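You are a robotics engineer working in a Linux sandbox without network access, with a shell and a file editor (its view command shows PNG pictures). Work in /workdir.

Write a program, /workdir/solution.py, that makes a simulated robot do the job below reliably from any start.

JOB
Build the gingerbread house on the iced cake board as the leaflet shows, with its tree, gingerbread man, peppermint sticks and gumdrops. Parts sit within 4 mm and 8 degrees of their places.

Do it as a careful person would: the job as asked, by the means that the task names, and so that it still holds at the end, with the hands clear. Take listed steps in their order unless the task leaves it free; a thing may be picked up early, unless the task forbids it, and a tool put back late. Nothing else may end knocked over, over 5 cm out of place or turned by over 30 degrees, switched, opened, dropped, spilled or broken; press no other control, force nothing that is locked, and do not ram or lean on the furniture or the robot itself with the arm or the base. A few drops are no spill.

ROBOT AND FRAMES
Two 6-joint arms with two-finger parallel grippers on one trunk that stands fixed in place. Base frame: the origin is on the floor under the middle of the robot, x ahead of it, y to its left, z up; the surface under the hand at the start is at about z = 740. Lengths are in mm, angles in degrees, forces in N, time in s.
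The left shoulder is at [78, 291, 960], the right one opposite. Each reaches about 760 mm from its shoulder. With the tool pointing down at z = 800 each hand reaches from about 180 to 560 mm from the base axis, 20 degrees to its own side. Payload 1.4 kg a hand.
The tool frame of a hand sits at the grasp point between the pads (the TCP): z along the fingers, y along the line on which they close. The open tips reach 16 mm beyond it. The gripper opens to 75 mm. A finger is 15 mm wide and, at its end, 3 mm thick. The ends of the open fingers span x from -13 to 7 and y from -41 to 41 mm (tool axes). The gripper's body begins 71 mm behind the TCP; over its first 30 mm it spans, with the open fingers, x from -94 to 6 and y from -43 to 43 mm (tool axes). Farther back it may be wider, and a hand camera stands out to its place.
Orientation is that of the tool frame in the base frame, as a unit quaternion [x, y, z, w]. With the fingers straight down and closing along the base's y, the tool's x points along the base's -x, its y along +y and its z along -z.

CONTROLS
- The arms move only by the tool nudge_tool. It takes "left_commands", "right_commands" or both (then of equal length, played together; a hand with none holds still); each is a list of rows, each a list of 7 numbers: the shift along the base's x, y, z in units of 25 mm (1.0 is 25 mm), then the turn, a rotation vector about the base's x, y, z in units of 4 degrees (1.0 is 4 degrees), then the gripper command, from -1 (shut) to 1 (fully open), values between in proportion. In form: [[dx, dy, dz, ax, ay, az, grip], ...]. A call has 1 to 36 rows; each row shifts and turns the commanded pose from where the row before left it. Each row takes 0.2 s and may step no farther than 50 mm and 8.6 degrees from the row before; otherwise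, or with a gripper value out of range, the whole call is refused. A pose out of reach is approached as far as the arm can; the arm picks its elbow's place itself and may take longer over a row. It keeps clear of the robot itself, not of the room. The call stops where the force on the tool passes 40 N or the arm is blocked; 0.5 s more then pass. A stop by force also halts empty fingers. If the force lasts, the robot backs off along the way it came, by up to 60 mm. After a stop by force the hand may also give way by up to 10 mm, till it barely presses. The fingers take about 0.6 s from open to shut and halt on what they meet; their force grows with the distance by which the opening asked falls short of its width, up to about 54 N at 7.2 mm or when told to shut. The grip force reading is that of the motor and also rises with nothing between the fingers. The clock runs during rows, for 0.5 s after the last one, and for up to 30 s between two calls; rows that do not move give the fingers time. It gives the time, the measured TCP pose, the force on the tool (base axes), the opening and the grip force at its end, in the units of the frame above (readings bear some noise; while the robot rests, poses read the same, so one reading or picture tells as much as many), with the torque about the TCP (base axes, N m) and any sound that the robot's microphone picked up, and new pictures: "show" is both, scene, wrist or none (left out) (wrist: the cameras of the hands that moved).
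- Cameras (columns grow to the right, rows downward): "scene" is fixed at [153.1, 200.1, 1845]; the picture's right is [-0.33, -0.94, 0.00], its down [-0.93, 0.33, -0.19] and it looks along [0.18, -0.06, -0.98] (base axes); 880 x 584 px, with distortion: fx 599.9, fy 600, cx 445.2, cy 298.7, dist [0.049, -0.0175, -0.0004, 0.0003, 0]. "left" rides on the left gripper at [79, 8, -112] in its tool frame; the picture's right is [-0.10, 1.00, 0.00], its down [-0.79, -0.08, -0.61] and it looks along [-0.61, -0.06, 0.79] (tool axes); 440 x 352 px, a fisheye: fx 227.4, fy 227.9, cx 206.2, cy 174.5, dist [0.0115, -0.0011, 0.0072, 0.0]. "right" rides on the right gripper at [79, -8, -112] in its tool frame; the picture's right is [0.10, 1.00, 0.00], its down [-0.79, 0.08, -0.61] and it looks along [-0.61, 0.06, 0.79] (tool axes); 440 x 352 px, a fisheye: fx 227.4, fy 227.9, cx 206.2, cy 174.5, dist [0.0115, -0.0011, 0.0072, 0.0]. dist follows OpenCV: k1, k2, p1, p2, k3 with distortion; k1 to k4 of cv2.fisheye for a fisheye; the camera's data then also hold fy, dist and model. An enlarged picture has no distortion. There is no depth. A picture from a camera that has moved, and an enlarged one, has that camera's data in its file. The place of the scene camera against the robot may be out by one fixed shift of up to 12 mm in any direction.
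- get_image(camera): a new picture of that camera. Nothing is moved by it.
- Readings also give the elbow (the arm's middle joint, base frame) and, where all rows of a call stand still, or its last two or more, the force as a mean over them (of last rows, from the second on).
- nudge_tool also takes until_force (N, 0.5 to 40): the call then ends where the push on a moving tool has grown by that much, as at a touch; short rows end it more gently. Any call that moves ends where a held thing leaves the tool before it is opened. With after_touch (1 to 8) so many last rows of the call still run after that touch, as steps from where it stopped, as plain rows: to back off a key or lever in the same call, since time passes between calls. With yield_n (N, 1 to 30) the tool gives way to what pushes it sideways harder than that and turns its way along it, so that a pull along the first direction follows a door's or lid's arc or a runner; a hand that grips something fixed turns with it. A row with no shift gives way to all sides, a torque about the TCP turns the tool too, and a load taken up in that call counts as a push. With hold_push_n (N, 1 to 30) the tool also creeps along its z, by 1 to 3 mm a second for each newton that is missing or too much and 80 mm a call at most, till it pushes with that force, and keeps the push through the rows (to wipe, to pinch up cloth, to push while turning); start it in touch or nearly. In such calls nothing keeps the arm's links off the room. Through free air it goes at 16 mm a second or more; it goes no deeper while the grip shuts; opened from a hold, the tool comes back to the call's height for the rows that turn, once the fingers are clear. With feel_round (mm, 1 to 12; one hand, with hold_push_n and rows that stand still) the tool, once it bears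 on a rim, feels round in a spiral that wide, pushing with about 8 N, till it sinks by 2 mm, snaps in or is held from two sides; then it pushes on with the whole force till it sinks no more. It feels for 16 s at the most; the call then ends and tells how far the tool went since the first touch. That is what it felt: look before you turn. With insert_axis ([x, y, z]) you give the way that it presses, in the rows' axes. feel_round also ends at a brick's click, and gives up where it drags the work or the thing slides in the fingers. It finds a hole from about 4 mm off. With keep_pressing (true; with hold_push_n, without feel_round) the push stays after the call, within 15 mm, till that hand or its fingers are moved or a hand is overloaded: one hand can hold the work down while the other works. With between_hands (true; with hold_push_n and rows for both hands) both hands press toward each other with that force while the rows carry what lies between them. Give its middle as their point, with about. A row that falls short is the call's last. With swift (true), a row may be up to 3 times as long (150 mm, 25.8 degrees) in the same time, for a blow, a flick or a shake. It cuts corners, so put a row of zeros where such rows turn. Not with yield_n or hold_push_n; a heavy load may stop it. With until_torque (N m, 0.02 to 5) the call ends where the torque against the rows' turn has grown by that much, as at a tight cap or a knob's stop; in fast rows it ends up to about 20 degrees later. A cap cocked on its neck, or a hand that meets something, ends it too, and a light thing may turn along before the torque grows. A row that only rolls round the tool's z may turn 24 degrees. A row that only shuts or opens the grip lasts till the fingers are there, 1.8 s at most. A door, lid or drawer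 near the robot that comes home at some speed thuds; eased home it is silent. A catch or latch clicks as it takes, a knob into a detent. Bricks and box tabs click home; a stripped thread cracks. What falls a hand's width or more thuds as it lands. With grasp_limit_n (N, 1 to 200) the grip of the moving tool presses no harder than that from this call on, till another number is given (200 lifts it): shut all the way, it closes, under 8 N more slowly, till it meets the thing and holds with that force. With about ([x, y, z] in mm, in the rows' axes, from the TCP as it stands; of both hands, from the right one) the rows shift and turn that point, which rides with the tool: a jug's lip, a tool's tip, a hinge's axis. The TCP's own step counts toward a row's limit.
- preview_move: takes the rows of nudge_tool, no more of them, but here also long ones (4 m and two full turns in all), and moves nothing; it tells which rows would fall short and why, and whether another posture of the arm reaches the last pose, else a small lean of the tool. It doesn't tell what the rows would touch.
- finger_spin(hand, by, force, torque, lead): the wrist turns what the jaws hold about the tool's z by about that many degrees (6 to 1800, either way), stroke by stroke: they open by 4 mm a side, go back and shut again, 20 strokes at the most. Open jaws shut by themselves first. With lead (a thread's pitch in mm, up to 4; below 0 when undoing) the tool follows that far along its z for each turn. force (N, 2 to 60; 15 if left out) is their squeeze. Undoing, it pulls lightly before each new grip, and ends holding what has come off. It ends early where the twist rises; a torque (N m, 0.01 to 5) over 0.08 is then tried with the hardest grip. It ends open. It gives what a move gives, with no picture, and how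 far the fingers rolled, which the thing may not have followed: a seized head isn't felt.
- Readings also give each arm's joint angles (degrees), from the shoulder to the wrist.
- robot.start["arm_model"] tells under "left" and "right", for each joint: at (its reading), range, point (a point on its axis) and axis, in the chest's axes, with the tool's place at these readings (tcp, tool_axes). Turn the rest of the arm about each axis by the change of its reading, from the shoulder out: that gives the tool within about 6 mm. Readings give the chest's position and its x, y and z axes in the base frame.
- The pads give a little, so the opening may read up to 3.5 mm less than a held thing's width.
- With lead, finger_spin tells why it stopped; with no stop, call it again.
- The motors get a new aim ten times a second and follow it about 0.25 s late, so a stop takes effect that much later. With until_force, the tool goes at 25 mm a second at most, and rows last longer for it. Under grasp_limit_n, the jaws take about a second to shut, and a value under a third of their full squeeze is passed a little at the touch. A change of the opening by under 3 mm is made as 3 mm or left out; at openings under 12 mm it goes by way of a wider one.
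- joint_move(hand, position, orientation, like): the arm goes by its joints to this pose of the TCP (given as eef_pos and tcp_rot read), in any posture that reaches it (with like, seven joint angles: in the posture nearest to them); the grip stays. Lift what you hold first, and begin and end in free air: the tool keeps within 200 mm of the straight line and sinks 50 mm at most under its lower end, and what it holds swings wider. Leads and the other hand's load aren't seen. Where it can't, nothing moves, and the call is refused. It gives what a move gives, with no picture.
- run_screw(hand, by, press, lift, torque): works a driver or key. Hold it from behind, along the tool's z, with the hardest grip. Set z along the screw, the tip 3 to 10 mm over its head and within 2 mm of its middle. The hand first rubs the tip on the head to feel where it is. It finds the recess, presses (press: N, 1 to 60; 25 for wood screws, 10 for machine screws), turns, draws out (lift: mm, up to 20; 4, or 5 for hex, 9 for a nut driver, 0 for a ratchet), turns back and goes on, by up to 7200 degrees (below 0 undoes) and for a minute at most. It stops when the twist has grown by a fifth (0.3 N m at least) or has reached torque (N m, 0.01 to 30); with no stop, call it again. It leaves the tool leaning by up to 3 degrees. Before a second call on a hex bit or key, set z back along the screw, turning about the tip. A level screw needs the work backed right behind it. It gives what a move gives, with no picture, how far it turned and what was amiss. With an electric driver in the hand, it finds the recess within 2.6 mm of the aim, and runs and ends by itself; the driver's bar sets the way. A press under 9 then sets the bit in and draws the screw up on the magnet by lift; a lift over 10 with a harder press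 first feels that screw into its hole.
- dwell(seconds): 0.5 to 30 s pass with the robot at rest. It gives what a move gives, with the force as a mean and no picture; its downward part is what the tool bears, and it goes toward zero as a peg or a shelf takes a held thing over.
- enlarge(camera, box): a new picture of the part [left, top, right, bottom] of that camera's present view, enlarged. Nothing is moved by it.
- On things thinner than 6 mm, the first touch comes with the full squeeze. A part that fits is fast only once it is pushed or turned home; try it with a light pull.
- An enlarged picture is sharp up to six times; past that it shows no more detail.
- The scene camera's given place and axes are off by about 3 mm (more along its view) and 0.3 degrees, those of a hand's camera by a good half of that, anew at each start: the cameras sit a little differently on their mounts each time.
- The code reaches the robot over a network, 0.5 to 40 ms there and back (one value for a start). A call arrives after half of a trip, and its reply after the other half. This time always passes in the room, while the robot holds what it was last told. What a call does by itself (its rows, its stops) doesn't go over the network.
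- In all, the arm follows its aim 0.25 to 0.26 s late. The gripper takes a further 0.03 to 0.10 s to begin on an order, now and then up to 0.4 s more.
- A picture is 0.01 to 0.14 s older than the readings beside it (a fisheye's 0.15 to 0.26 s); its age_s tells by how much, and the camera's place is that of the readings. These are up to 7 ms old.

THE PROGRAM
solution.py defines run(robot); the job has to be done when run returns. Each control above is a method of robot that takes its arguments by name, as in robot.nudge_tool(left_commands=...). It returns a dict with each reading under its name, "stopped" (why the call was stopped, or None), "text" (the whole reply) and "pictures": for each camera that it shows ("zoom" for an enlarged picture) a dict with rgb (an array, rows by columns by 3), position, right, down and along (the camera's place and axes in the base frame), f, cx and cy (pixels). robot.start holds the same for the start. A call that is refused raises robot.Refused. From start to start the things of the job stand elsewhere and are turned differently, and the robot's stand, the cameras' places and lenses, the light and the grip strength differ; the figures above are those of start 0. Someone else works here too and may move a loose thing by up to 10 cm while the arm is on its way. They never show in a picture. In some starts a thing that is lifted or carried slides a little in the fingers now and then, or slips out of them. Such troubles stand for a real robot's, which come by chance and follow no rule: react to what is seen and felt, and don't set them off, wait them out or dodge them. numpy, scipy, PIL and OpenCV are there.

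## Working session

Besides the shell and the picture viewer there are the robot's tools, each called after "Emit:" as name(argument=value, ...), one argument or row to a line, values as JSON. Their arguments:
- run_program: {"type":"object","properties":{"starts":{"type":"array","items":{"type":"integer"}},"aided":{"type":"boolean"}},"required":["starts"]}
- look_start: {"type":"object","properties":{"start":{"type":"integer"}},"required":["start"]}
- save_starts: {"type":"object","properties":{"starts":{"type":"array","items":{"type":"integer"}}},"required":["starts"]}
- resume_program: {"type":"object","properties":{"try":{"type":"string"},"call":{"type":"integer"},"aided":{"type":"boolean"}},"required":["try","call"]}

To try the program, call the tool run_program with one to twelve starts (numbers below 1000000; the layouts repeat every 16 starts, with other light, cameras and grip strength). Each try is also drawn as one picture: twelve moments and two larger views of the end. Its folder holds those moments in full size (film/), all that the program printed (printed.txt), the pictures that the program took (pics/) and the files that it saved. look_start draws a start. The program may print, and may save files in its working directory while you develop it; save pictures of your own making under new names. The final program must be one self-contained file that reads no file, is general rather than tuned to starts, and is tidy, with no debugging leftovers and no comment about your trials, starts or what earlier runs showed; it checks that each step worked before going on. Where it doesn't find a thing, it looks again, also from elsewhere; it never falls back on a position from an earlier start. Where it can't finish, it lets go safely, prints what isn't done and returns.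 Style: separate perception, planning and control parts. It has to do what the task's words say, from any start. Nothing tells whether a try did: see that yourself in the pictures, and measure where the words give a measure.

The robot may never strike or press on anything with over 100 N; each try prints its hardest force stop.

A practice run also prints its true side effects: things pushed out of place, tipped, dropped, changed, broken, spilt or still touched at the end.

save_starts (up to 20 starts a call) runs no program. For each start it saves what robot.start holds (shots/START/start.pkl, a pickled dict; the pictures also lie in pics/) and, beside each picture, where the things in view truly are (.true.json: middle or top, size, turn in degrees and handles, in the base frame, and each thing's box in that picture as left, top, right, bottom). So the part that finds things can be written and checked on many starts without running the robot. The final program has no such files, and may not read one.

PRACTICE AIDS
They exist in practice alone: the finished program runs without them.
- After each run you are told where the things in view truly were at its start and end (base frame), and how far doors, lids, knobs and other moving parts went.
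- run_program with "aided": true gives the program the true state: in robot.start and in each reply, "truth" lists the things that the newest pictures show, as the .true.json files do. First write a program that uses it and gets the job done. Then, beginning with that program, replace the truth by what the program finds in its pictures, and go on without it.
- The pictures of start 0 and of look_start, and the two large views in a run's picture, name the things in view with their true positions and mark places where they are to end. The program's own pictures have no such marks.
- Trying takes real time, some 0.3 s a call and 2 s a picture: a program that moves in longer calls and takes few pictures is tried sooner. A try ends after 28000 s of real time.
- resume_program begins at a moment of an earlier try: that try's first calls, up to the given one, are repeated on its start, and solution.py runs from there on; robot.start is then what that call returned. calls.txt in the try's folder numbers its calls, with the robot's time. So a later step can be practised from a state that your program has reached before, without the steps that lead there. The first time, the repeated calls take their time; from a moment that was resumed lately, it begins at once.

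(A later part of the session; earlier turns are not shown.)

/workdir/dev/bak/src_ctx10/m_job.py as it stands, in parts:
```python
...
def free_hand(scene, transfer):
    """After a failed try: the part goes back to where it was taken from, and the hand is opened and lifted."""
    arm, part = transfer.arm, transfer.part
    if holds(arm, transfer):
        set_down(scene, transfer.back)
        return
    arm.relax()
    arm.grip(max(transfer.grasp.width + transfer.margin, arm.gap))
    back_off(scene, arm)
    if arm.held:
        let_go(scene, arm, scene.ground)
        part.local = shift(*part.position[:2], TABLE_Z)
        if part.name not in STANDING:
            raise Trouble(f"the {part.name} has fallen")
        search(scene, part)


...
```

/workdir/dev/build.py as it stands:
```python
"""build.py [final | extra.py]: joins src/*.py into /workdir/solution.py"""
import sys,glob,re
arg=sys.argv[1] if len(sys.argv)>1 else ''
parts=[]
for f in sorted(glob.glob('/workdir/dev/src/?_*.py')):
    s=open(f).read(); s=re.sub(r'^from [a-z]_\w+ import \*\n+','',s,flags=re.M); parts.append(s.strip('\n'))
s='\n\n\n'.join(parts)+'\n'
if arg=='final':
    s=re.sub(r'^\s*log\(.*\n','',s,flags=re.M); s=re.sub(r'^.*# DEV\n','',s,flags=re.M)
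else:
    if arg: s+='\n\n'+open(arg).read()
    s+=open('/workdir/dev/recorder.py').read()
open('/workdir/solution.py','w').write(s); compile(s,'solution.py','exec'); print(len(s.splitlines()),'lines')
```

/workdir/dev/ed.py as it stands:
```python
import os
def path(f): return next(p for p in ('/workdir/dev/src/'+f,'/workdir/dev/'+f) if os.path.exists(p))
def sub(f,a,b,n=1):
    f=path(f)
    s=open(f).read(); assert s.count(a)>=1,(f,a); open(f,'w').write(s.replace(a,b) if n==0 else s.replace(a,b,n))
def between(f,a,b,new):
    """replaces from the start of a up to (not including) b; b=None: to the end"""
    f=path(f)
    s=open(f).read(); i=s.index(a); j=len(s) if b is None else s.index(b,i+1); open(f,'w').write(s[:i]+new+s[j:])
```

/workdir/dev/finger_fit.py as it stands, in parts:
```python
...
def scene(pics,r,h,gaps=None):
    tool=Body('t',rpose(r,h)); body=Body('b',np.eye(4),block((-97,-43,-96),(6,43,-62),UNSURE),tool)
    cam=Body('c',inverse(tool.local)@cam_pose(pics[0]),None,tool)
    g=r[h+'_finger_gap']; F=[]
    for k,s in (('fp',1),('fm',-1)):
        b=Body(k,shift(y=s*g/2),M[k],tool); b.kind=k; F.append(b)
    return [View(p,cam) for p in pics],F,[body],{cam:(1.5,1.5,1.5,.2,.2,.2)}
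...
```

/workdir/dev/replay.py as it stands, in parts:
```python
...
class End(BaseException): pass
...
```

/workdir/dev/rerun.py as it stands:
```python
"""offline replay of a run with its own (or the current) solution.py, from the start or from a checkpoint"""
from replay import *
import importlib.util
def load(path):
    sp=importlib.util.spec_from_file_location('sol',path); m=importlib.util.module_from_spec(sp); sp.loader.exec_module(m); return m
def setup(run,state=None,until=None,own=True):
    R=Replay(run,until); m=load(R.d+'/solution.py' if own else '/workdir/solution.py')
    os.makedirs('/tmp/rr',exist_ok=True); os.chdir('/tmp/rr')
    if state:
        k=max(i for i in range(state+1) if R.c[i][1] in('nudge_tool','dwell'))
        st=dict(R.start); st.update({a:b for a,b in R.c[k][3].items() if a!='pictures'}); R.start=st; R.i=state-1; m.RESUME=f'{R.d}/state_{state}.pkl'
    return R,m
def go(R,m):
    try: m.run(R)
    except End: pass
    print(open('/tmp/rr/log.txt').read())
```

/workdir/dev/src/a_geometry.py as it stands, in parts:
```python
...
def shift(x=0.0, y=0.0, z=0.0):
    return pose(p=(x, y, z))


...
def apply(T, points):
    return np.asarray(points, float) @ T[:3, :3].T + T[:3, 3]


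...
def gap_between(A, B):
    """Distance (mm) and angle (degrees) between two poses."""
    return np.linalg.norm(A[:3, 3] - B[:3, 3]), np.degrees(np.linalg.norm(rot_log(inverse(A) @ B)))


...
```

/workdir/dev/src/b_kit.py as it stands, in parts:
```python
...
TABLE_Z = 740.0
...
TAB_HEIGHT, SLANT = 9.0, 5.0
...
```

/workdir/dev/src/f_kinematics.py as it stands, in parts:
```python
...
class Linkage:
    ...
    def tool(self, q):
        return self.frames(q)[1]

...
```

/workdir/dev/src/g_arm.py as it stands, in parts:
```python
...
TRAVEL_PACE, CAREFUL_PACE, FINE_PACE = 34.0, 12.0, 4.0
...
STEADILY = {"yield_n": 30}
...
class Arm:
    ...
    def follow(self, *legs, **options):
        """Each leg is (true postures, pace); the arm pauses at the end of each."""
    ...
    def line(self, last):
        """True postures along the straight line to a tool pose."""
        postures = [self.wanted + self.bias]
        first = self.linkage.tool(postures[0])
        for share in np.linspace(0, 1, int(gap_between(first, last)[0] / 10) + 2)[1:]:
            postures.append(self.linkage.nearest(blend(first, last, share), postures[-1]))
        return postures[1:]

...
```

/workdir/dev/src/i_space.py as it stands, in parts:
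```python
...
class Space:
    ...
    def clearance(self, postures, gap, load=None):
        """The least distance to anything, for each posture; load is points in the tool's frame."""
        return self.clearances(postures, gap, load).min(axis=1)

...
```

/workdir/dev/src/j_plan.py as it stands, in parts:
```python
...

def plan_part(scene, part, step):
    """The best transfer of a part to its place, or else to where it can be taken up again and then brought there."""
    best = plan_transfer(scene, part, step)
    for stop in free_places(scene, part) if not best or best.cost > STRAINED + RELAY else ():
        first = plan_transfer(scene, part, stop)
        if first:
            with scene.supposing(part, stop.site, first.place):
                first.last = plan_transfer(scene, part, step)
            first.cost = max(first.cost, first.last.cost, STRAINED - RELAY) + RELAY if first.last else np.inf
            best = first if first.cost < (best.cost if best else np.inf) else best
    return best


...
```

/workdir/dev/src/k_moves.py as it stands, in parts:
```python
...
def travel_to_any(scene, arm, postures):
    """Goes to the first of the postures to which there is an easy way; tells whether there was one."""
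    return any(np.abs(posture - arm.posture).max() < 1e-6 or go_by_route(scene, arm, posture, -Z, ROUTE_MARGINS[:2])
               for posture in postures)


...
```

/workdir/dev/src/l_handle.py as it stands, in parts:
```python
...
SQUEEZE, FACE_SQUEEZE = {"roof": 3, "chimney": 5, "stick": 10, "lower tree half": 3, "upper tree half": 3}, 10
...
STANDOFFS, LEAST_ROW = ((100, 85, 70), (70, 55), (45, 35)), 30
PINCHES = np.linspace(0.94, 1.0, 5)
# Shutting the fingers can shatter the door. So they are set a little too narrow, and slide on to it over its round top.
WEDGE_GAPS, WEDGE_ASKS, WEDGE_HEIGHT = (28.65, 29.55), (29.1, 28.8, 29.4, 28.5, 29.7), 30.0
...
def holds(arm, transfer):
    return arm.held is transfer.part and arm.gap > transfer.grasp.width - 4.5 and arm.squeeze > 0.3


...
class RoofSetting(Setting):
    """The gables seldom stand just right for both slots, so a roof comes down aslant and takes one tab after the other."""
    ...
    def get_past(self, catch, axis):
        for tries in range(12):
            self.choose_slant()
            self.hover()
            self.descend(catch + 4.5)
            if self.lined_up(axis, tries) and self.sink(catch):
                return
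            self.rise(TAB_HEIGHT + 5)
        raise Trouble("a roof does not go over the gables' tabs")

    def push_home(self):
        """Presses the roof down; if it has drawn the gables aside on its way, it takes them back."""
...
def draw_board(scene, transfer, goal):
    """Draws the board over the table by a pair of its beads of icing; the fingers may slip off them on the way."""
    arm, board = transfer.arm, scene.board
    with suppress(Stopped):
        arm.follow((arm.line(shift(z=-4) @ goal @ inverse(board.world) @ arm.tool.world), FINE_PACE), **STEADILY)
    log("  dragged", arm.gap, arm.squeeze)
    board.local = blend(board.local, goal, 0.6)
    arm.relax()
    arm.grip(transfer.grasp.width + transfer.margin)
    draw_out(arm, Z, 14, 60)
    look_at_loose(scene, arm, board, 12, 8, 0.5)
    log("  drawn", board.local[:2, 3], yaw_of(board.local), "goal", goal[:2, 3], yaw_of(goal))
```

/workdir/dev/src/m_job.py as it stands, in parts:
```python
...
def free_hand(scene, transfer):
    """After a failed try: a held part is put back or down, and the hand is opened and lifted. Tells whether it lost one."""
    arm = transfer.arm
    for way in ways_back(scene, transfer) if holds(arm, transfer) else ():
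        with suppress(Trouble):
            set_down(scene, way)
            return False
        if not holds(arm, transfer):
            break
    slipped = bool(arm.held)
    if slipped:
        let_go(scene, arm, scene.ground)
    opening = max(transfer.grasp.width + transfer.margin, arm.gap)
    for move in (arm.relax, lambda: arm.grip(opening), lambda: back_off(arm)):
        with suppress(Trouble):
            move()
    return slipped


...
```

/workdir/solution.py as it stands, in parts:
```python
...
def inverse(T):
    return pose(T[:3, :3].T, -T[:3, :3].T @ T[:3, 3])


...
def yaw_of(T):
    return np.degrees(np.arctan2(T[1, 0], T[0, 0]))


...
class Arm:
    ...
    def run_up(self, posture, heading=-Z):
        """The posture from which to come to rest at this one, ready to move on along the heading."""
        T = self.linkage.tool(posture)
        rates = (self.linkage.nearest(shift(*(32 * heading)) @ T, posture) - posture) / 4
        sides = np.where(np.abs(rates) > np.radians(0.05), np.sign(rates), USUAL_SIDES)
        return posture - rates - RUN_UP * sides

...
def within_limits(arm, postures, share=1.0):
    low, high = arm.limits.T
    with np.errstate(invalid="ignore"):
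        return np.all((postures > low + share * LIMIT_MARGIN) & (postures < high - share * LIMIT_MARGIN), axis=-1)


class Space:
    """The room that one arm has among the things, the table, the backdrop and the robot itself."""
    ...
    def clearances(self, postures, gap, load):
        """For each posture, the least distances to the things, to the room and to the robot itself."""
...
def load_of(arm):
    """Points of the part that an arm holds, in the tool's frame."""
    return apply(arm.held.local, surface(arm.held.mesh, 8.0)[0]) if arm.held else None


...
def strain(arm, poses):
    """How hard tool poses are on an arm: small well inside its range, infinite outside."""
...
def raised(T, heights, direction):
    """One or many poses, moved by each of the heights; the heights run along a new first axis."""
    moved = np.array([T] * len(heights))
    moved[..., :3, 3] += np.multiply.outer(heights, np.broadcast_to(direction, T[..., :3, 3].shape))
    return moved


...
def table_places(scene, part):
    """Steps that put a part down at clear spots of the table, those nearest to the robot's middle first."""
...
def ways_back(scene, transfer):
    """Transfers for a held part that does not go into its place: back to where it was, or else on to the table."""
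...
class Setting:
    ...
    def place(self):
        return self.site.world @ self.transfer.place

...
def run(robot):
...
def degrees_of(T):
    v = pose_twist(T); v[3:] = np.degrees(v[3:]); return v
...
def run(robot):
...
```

```bash
cd /workdir/runs; for d in 048_*; do echo $d $(stat -c %y $d/solution.py | cut -c12-19) $(stat -c %y $d/state_*.pkl | cut -c12-19 | sort | sed -n '1p;$p') $(stat -c %y $d/log.txt $d/film.png | cut -c12-19) $(tail -1 $d/calls.txt); done; head -30 ../dev/src/a_geometry.py; cat ../dev/lint.py
```

```text
048_start64 22:45:08 22:57:57 23:33:56 23:35:46 00:00:00 727 1290.0 s nudge_tool
048_start65 22:44:23 22:52:55 23:37:06 23:39:19 00:00:00 1176 1523.3 s nudge_tool
048_start68 22:44:24 00:01:09 23:58:16 00:08:01 00:00:00 1174 1669.5 s nudge_tool
048_start69 22:44:23 22:54:21 23:36:32 23:38:55 00:00:00 1117 1526.6 s nudge_tool
048_start70 22:45:52 00:00:07 23:57:34 00:02:39 00:00:00 1700 2160.2 s nudge_tool
048_start72 22:45:07 22:53:58 23:39:50 23:41:54 00:00:00 1260 1621.6 s nudge_tool
048_start75 22:45:45 22:57:29 23:34:00 23:36:29 00:00:00 1129 1464.6 s nudge_tool
048_start76 22:45:08 22:55:35 23:53:59 00:16:52 00:00:00 2341 2683.3 s nudge_tool
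048_start78 22:44:23 22:52:30 23:44:20 23:46:37 00:00:00 1334 1722.3 s nudge_tool
048_start79 22:45:09 22:53:07 23:37:38 23:39:45 00:00:00 1277 1576.2 s nudge_tool
from contextlib import ExitStack, contextmanager, suppress
from copy import copy
from functools import lru_cache
from itertools import product

import cv2
import numpy as np
from scipy.optimize import least_squares, nnls
from scipy.spatial import ConvexHull, cKDTree
from scipy.spatial.transform import Rotation

# ======================================================================================
# Geometry: poses (4 x 4, mm) and meshes
# ======================================================================================

X, Y, Z = np.eye(3)


def unit(v):
    v = np.asarray(v, float)
    return v / np.maximum(np.linalg.norm(v, axis=-1, keepdims=True), 1e-12)


def rot_exp(w):
    return cv2.Rodrigues(np.asarray(w, float))[0]


def rot_log(R):
    return Rotation.from_matrix(R[:3, :3]).as_rotvec()

"""undefined and unused names in solution.py"""
import ast,builtins,sys,re
s=open('/workdir/solution.py').read(); t=ast.parse(s)
defined=set(dir(builtins))
for n in ast.walk(t):
    if isinstance(n,(ast.FunctionDef,ast.ClassDef)): defined.add(n.name)
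    elif isinstance(n,ast.Name) and isinstance(n.ctx,ast.Store): defined.add(n.id)
    elif isinstance(n,ast.arg): defined.add(n.arg)
    elif isinstance(n,ast.alias): defined.add((n.asname or n.name).split('.')[0])
    elif isinstance(n,ast.ExceptHandler) and n.name: defined.add(n.name)
used={n.id for n in ast.walk(t) if isinstance(n,ast.Name) and isinstance(n.ctx,ast.Load)}|{n.attr for n in ast.walk(t) if isinstance(n,ast.Attribute) and isinstance(n.ctx,ast.Load)}
print('undefined',sorted({n.id for n in ast.walk(t) if isinstance(n,ast.Name) and isinstance(n.ctx,ast.Load)}-defined))
top=[x.id for n in t.body if isinstance(n,ast.Assign) for x in ast.walk(n) if isinstance(x,ast.Name) and isinstance(x.ctx,ast.Store)]+[n.name for n in ast.walk(t) if isinstance(n,(ast.FunctionDef,ast.ClassDef))]
print('unused',sorted(x for x in set(top)-used if not x.startswith('__')))
print('long lines',[i+1 for i,l in enumerate(s.splitlines()) if len(l)>130 and 'log(' not in l and 'DEV' not in l][:40] if len(sys.argv)>1 else '')
```

```bash
cd /workdir/dev; grep -n "STATE\|PLAN\|TROUBLE\|INTERR\|RESYNC" ../runs/048_start76/log.txt | sed -n '11,24p' | cut -c1-150; cat > /tmp/t2.py <<'E'
from rerun import *
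import sys
new=load('/workdir/solution.py'); new.log=lambda *a:None
np.set_printoptions(suppress=True,precision=1,linewidth=200)
def test(run,state,until):
    R,m=setup(run,state,until)
    old,old_back=m.hover_height,m.ways_back
    def hh(scene,arm,T,direction,least):
        sp=new.Space(scene,arm,other_postures=[]); out=[]
        for posture in arm.linkage.posture(m.raised(T,least+np.arange(0,45,4.0),direction)):
            if m.within_limits(arm,posture,0.4): out.append(sp.clearances(np.linspace(posture,arm.run_up(posture,-direction),4),max(arm.gap,arm.opening),m.load_of(arm)).min(0))
        print(run,R.i,arm.hand,arm.held and arm.held.name,len(out),max(out,key=min) if out else None)
        return old(scene,arm,T,direction,least)
    def wb(scene,transfer):
        w=new.ways_back(scene,transfer); print('  ways',[(x is transfer.back,x.place[:2,3],round(m.yaw_of(x.place))) for x in w], 'back',transfer.back.place[:2,3])
        return old_back(scene,transfer)
    m.hover_height,m.ways_back=hh,wb
    try: m.run(R)
    except End: pass
test(sys.argv[1],int(sys.argv[2]),int(sys.argv[3]))
E
```

```text
371:[464 584s] STATE 464 cpu 152.29
372:[464 584s] PLAN roof right 0.50 0 20.00 [0.0 0.1 -1.0 -0.0 -0.6 23.0] 
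426:[528 670s] STATE 528 cpu 173.16
427:[528 670s] PLAN roof left 2.10 0 20.00 [-0.0 -0.6 -0.8 0.0 4.5 21.4] 
598:[696 906s] INTERRUPTED left None (left hand out of reach, approached as far as the arm can: row 1 (row 1: the arm would meet the robot's body; sho
600:[698 909s] TROUBLE FellShort the left arm does not reach
605:[706 932s] RESYNC left [-0.2 -4.5 -1.2 7.4 0.4 0.1]
608:[709 934s] RESYNC left [0.3 -4.3 -0.7 12.9 0.6 1.5]
611:[712 937s] RESYNC left [0.4 -4.9 0.2 14.2 2.8 0.1]
614:[715 939s] INTERRUPTED left stopped in row 4 (left hand): the force on the tool passed its limit at 51 N (the readings are from after the stop); t
619:[723 954s] INTERRUPTED left stopped in row 4 (left hand): the force on the tool passed its limit at 54 N (the readings are from after the stop); t
620:[724 955s] INTERRUPTED left None (left hand out of reach, approached as far as the arm can: row 1 (row 1: joint 4 at its end (1 is at the shoulder
621:[725 956s] INTERRUPTED left None (left hand out of reach, approached as far as the arm can: row 1 (row 1: joint 4 at its end (1 is at the shoulder
622:[727 961s] INTERRUPTED left None (left hand out of reach, approached as far as the arm can: row 1 (row 1: joint 4 at its end (1 is at the shoulder
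```

```bash
cd /workdir/dev; ./py /tmp/t2.py 048_start76 528 712 2>&1 | cut -c1-250 | tail -12; sed -n '590,604p' ../runs/048_start76/log.txt | cut -c1-220
```

```text
048_start76 533 left None 12 [39.86 57.   60.  ]
048_start76 553 left roof 12 [53.09 57.   60.  ]
048_start76 576 left roof 12 [53.22 57.   60.  ]
048_start76 596 left roof 12 [53.58 57.   60.  ]
048_start76 609 left roof 12 [53.25 57.   60.  ]
048_start76 632 left roof 12 [52.76 57.   60.  ]
048_start76 652 left roof 12 [52.68 57.   60.  ]
048_start76 669 left roof 12 [52.64 57.   60.  ]
048_start76 686 left roof 12 [46.45 57.   60.  ]
  ways [] back [ 359.48 -253.37]
048_start76 702 left roof 12 [-20.45  44.42  60.  ]
[689 901s]   board (((41,0.80),(29,0.88)),((158,0.61),(25,1.00))) part [-0.0 -0.0 -0.1 0.1 0.1 0.0] hands ((1.60,0.21),(0.61,0.05))
[689 901s]   hover 24.20 [26.3 18.9] off [0.9 0.1] place [0.9 1.8 22.6 -4.4 -0.1 -0.4] TRUE ([-3.5 -0.0 20.3],0,39) astray ([0.6 0.4],[0.6 1.6])
[690 902s]       creep 2.92 0.08 [0.4 -0.1 0.1] [0.3 0.7 -0.5 -0.2 0.4 0.1]
[691 903s]       creep 4.13 0.82 [1.0 -0.4 0.4] [0.2 0.5 -0.4 -0.2 0.4 0.0]
[692 904s]       creep 5.39 1.05 [0.3 -0.5 0.4] [0.2 0.3 -0.2 -0.1 0.2 0.0]
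[694 904s]   board (((36,0.63),(20,0.87)),((135,0.53),(25,1.00))) part [0.0 0.2 -0.2 0.4 -0.1 0.0] hands ((1.65,0.11),(0.57,0.07))
[694 904s]   moved 17.70 True [22.0 14.6] off [1.6 1.0] place [-1.2 0.6 18.3 -4.4 0.3 -0.1] TRUE ([-4.8 -1.0 15.5],1,39) astray ([0.7 0.3],[0.6 1.7])
[695 906s]       creep 4.43 -1.34 [0.2 0.7 -0.5] [0.2 0.8 -0.4 -0.4 0.4 0.0]
[696 906s] INTERRUPTED left None (left hand out of reach, approached as far as the arm can: row 1 (row 1: the arm would meet the robot's body; short by 2.0 mm and 0.0 degrees))
[697 907s]       creep 7.57 -4.58 [2.9 -3.4 3.0] [-0.2 -0.6 0.5 -0.0 -0.2 0.0]
[698 909s] TROUBLE FellShort the left arm does not reach
[702 923s]   pinch [76.7 78.9 81.2 78.0 70.6] 96.76
[702 923s]   board (((0,0.00),(86,0.95)),((0,0.00),(101,0.98))) part [-0.7 1.4 0.2 0.3 1.2 -0.5] hands ((1.63,0.48),(1.63,0.71))
[705 929s]   board (((0,0.00),(93,0.99)),((0,0.00),(96,0.97))) part [-0.3 0.2 0.1 -0.0 0.6 -0.0] hands ((0.65,0.22),(0.65,0.18))
[705 929s]   hover 60.00 [78.8 76.4 80.0 77.6] off [7.1 2.4] place [6.3 -1.9 78.3 -1.0 -0.9 0.7] TRUE None astray ()
```

```bash
cd /workdir/dev; (./py /tmp/t2.py 048_start72 966 1260 > /tmp/a.txt 2>&1 &  ./py /tmp/t2.py 048_start78 1091 1334 > /tmp/b.txt 2>&1; wait); cut -c1-150 /tmp/a.txt /tmp/b.txt
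```

```text
048_start72 971 right None 12 [44.44 57.   60.  ]
048_start72 990 right yellow gumdrop 12 [35.99 57.   60.  ]
048_start72 1035 right None 12 [27.89  5.1  60.  ]
048_start72 1057 right green gumdrop 12 [31.81 57.   60.  ]
048_start72 1092 right None 12 [23.67 22.48 60.  ]
048_start72 1112 right red gumdrop 12 [14.67 57.   60.  ]
048_start72 1148 right None 12 [33.22 54.91 60.  ]
048_start72 1167 right stick 12 [36.55 57.   60.  ]
048_start72 1205 right None 12 [32.16 30.58 60.  ]
048_start72 1224 right stick 12 [33.5 57.  60. ]
The house is built.
048_start78 1095 right None 12 [44.45 57.   60.  ]
048_start78 1114 right green gumdrop 12 [31.91 57.   60.  ]
048_start78 1149 right None 12 [44.35 57.   60.  ]
048_start78 1168 right red gumdrop 12 [15.7 57.  60. ]
048_start78 1225 right None 12 [31.86 12.16 60.  ]
048_start78 1244 right stick 12 [33.53 57.   60.  ]
048_start78 1282 right None 12 [32.39  6.7  60.  ]
048_start78 1298 right stick 12 [36.3 57.  60. ]
The house is built.
```

```bash
cd /workdir/dev; cat > /tmp/t3.py <<'E'
from rerun import *
new=load('/workdir/solution.py'); new.log=lambda *a:None
np.set_printoptions(suppress=True,precision=1,linewidth=200)
R,m=setup('048_start76',528,700)
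def wb(scene,transfer):
    part,arm,grasp=transfer.part,transfer.arm,transfer.grasp
    print('in hand',m.degrees_of(grasp.local@part.local))
    sp=new.Space(scene,arm,other_postures=[])
    stops=new.table_places(scene,part); print(len(stops),[s.places[0][:2,3] for s in stops])
    for stop in [transfer.back.step]+stops:
        out=[]
        for place in stop.places:
            T=place@m.inverse(part.local); q=arm.linkage.posture(m.raised(T,(3,25),m.Z))
            if m.within_limits(arm,q,0.3).all(): out.append((round(m.yaw_of(place)),float(np.round(m.strain(arm,T),1)),sp.clearances(q,grasp.width+9.5,None).min(0)))
        print(stop.places[0][:2,3],out)
    raise End()
m.ways_back=wb
try: m.run(R)
except End: pass
E
./py /tmp/t3.py | cut -c1-700
```

```text
in hand [  1.11  12.1   -0.28  46.75   1.33 -11.37]
3 [array([ 290., -180.]), array([ 290., -280.]), array([ 290., -420.])]
[ 359.48 -253.37] [(10, 0.1, array([-76.09,  42.64,  60.  ])), (30, 0.1, array([-76.09, -45.62,  60.  ])), (50, 0.3, array([ -76.09, -111.08,   60.  ])), (70, 0.8, array([ -76.09, -140.  ,   44.13])), (-50, inf, array([-76.09,  40.97,  60.  ])), (-30, 0.2, array([-76.09,  57.  ,  60.  ])), (-10, 0.1, array([-76.09,  57.  ,  60.  ]))]
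[ 290. -180.] [(60, 0.9, array([ -76.09, -140.  ,   60.  ])), (80, 2.7, array([ -76.09, -140.  ,   31.94])), (-40, 0.6, array([-76.09,  57.  ,  60.  ])), (-20, 1.6, array([-76.09,  57.  ,  60.  ]))]
[ 290. -280.] [(0, 0.1, array([-76.09, -23.35,  60.  ])), (20, 0.3, array([ -76.09, -120.91,   60.  ])), (40, 0.6, array([ -76.09, -140.  ,   56.06])), (60, 1.1, array([ -76.09, -140.  ,   11.81])), (80, 5.0, array([ -76.09, -140.  ,  -23.43])), (-40, 0.3, array([-76.09,  57.  ,  60.  ])), (-20, 0.1, array([-76.09,  57.  ,  60.  ]))]
[ 290. -420.] [(0, 2.0, array([-76.09, -17.76,  60.  ])), (20, inf, array([ -76.09, -118.55,   42.43]))]
```

```bash
cd /workdir/dev; cat > /tmp/e.py <<'E'
from ed import *
sub('j_plan.py','def plan_part(','''def low_over_table(scene, transfer):
    """Postures that hold a part just over a clear spot of the table, however it hangs in the fingers."""
    arm, space, load = transfer.arm, Space(scene, transfer.arm, other_postures=[]), load_of(transfer.arm)
    poses = [place @ transfer.grasp.local for stop in table_places(scene, transfer.part) for place in stop.places]
    postures = (arm.linkage.posture(shift(z=TABLE_Z + 6 - apply(T, load)[:, 2].min()) @ T) for T in poses)
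    return (q for q in postures if within_limits(arm, q) and space.clearance(q, arm.gap, load)[0] > 3)


def plan_part(''')
sub('m_job.py','''            break
    slipped = bool(arm.held)
''','''            break
    if holds(arm, transfer):
        with suppress(Trouble):
            travel_to_any(scene, arm, low_over_table(scene, transfer))
    slipped = bool(arm.held)
''')
sub('l_handle.py','''            self.rise(TAB_HEIGHT + 5)
        raise''','''            self.rise(TAB_HEIGHT + 5)
            if gap_between(self.part.local, inverse(self.transfer.grasp.local))[1] > MOST_TWIST:
                break
        raise''')
sub('l_handle.py','PINCHES = np.linspace(0.94, 1.0, 5)\n','''# The shares of its width to which a roof may be pinched, and how far (degrees) it may twist in the hand and be put back.
PINCHES, MOST_TWIST = np.linspace(0.94, 1.0, 5), 18
''')
sub('a_geometry.py','from contextlib import','''"""Builds the gingerbread house on the iced cake board.

The hands' cameras find the things by fitting outlines of their known shapes, and the same fits correct where the soft
arms truly are. Each part is taken by the arm and grasp that leave most room, lowered into its seat in short steps
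while the other hand watches, let go and checked. A step that fails is undone and tried again in another way.

Parts of this file: geometry and the kit, perception, planning, control, and the job itself (run, at the end).
Lengths are in mm; angles are in degrees where they are written out, and in radians in postures and twists.
"""
from contextlib import''')
E
./py /tmp/e.py; ./py build.py; ./py lint.py; ./py - <<'E'
s=open('/tmp/t3.py').read()
s=s[:s.index("    sp=new.Space")]+"""    print(m.gap_between(part.local,m.inverse(grasp.local)))
    Q=list(new.low_over_table(scene,transfer)); print(len(Q),[arm.linkage.tool(q)[:3,3] for q in Q])
    raise End()
m.ways_back=wb
old=m.RoofSetting.rise
def rise(self,h):
    old(self,h); print(R.i,m.gap_between(self.part.local,m.inverse(self.transfer.grasp.local)),[(x is self.transfer.back,x.place[:2,3]) for x in new.ways_back(self.scene,self.transfer)])
m.RoofSetting.rise=rise
try: m.run(R)
except End: pass
"""
open('/tmp/t3.py','w').write(s)
E
./py /tmp/t3.py | cut -c1-300
```

```text
2845 lines
undefined []
unused []
long lines 
576 (np.float64(5.356772616046484), np.float64(4.078552480986283)) [(True, array([ 359.48, -253.37])), (False, array([ 290., -180.])), (False, array([ 290., -180.])), (False, array([ 290., -180.]))]
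596 (np.float64(7.921478221199897), np.float64(12.242695940788515)) [(True, array([ 359.48, -253.37])), (False, array([ 290., -180.])), (False, array([ 290., -180.])), (False, array([ 290., -180.]))]
609 (np.float64(7.082821661991077), np.float64(19.016361086652733)) []
632 (np.float64(7.897954294742548), np.float64(28.385995750550826)) []
652 (np.float64(9.597177012685378), np.float64(35.85546961157011)) []
669 (np.float64(9.968407878231735), np.float64(41.283699141419575)) []
686 (np.float64(11.776834316020707), np.float64(47.6421941982143)) []
in hand [  1.11  12.1   -0.28  46.75   1.33 -11.37]
(np.float64(12.157556035575018), np.float64(48.134315558869616))
6 [array([ 290.  , -175.5 ,  819.11]), array([ 288.46, -175.77,  819.11]), array([ 292.89, -176.55,  819.11]), array([ 291.54, -175.77,  819.11]), array([ 290.  , -275.5 ,  819.11]), array([ 288.46, -275.77,  819.11])]
```

```bash
cd /workdir/dev; cat > /tmp/e.py <<'E'
from ed import *
sub('l_handle.py','''    arm, board = transfer.arm, scene.board
    with suppress(Stopped):
        arm.follow((arm.line(shift(z=-4) @ goal @ inverse(board.world) @ arm.tool.world), FINE_PACE), **STEADILY)
''','''    arm, board = transfer.arm, scene.board
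    pressed = shift(z=-3) @ arm.tool.world
    with suppress(Stopped):
        for T in (pressed, shift(z=-2) @ goal @ inverse(board.world) @ pressed):
            arm.follow((arm.line(T), FINE_PACE), **STEADILY)
''')
E
./py /tmp/e.py; ./py build.py final; ./py lint.py x; ./py build.py
```

```text
2675 lines
undefined []
unused ['run']
long lines [569, 1161, 1278, 1301, 1508, 1661, 2133, 2290, 2467, 2495]
2847 lines
```

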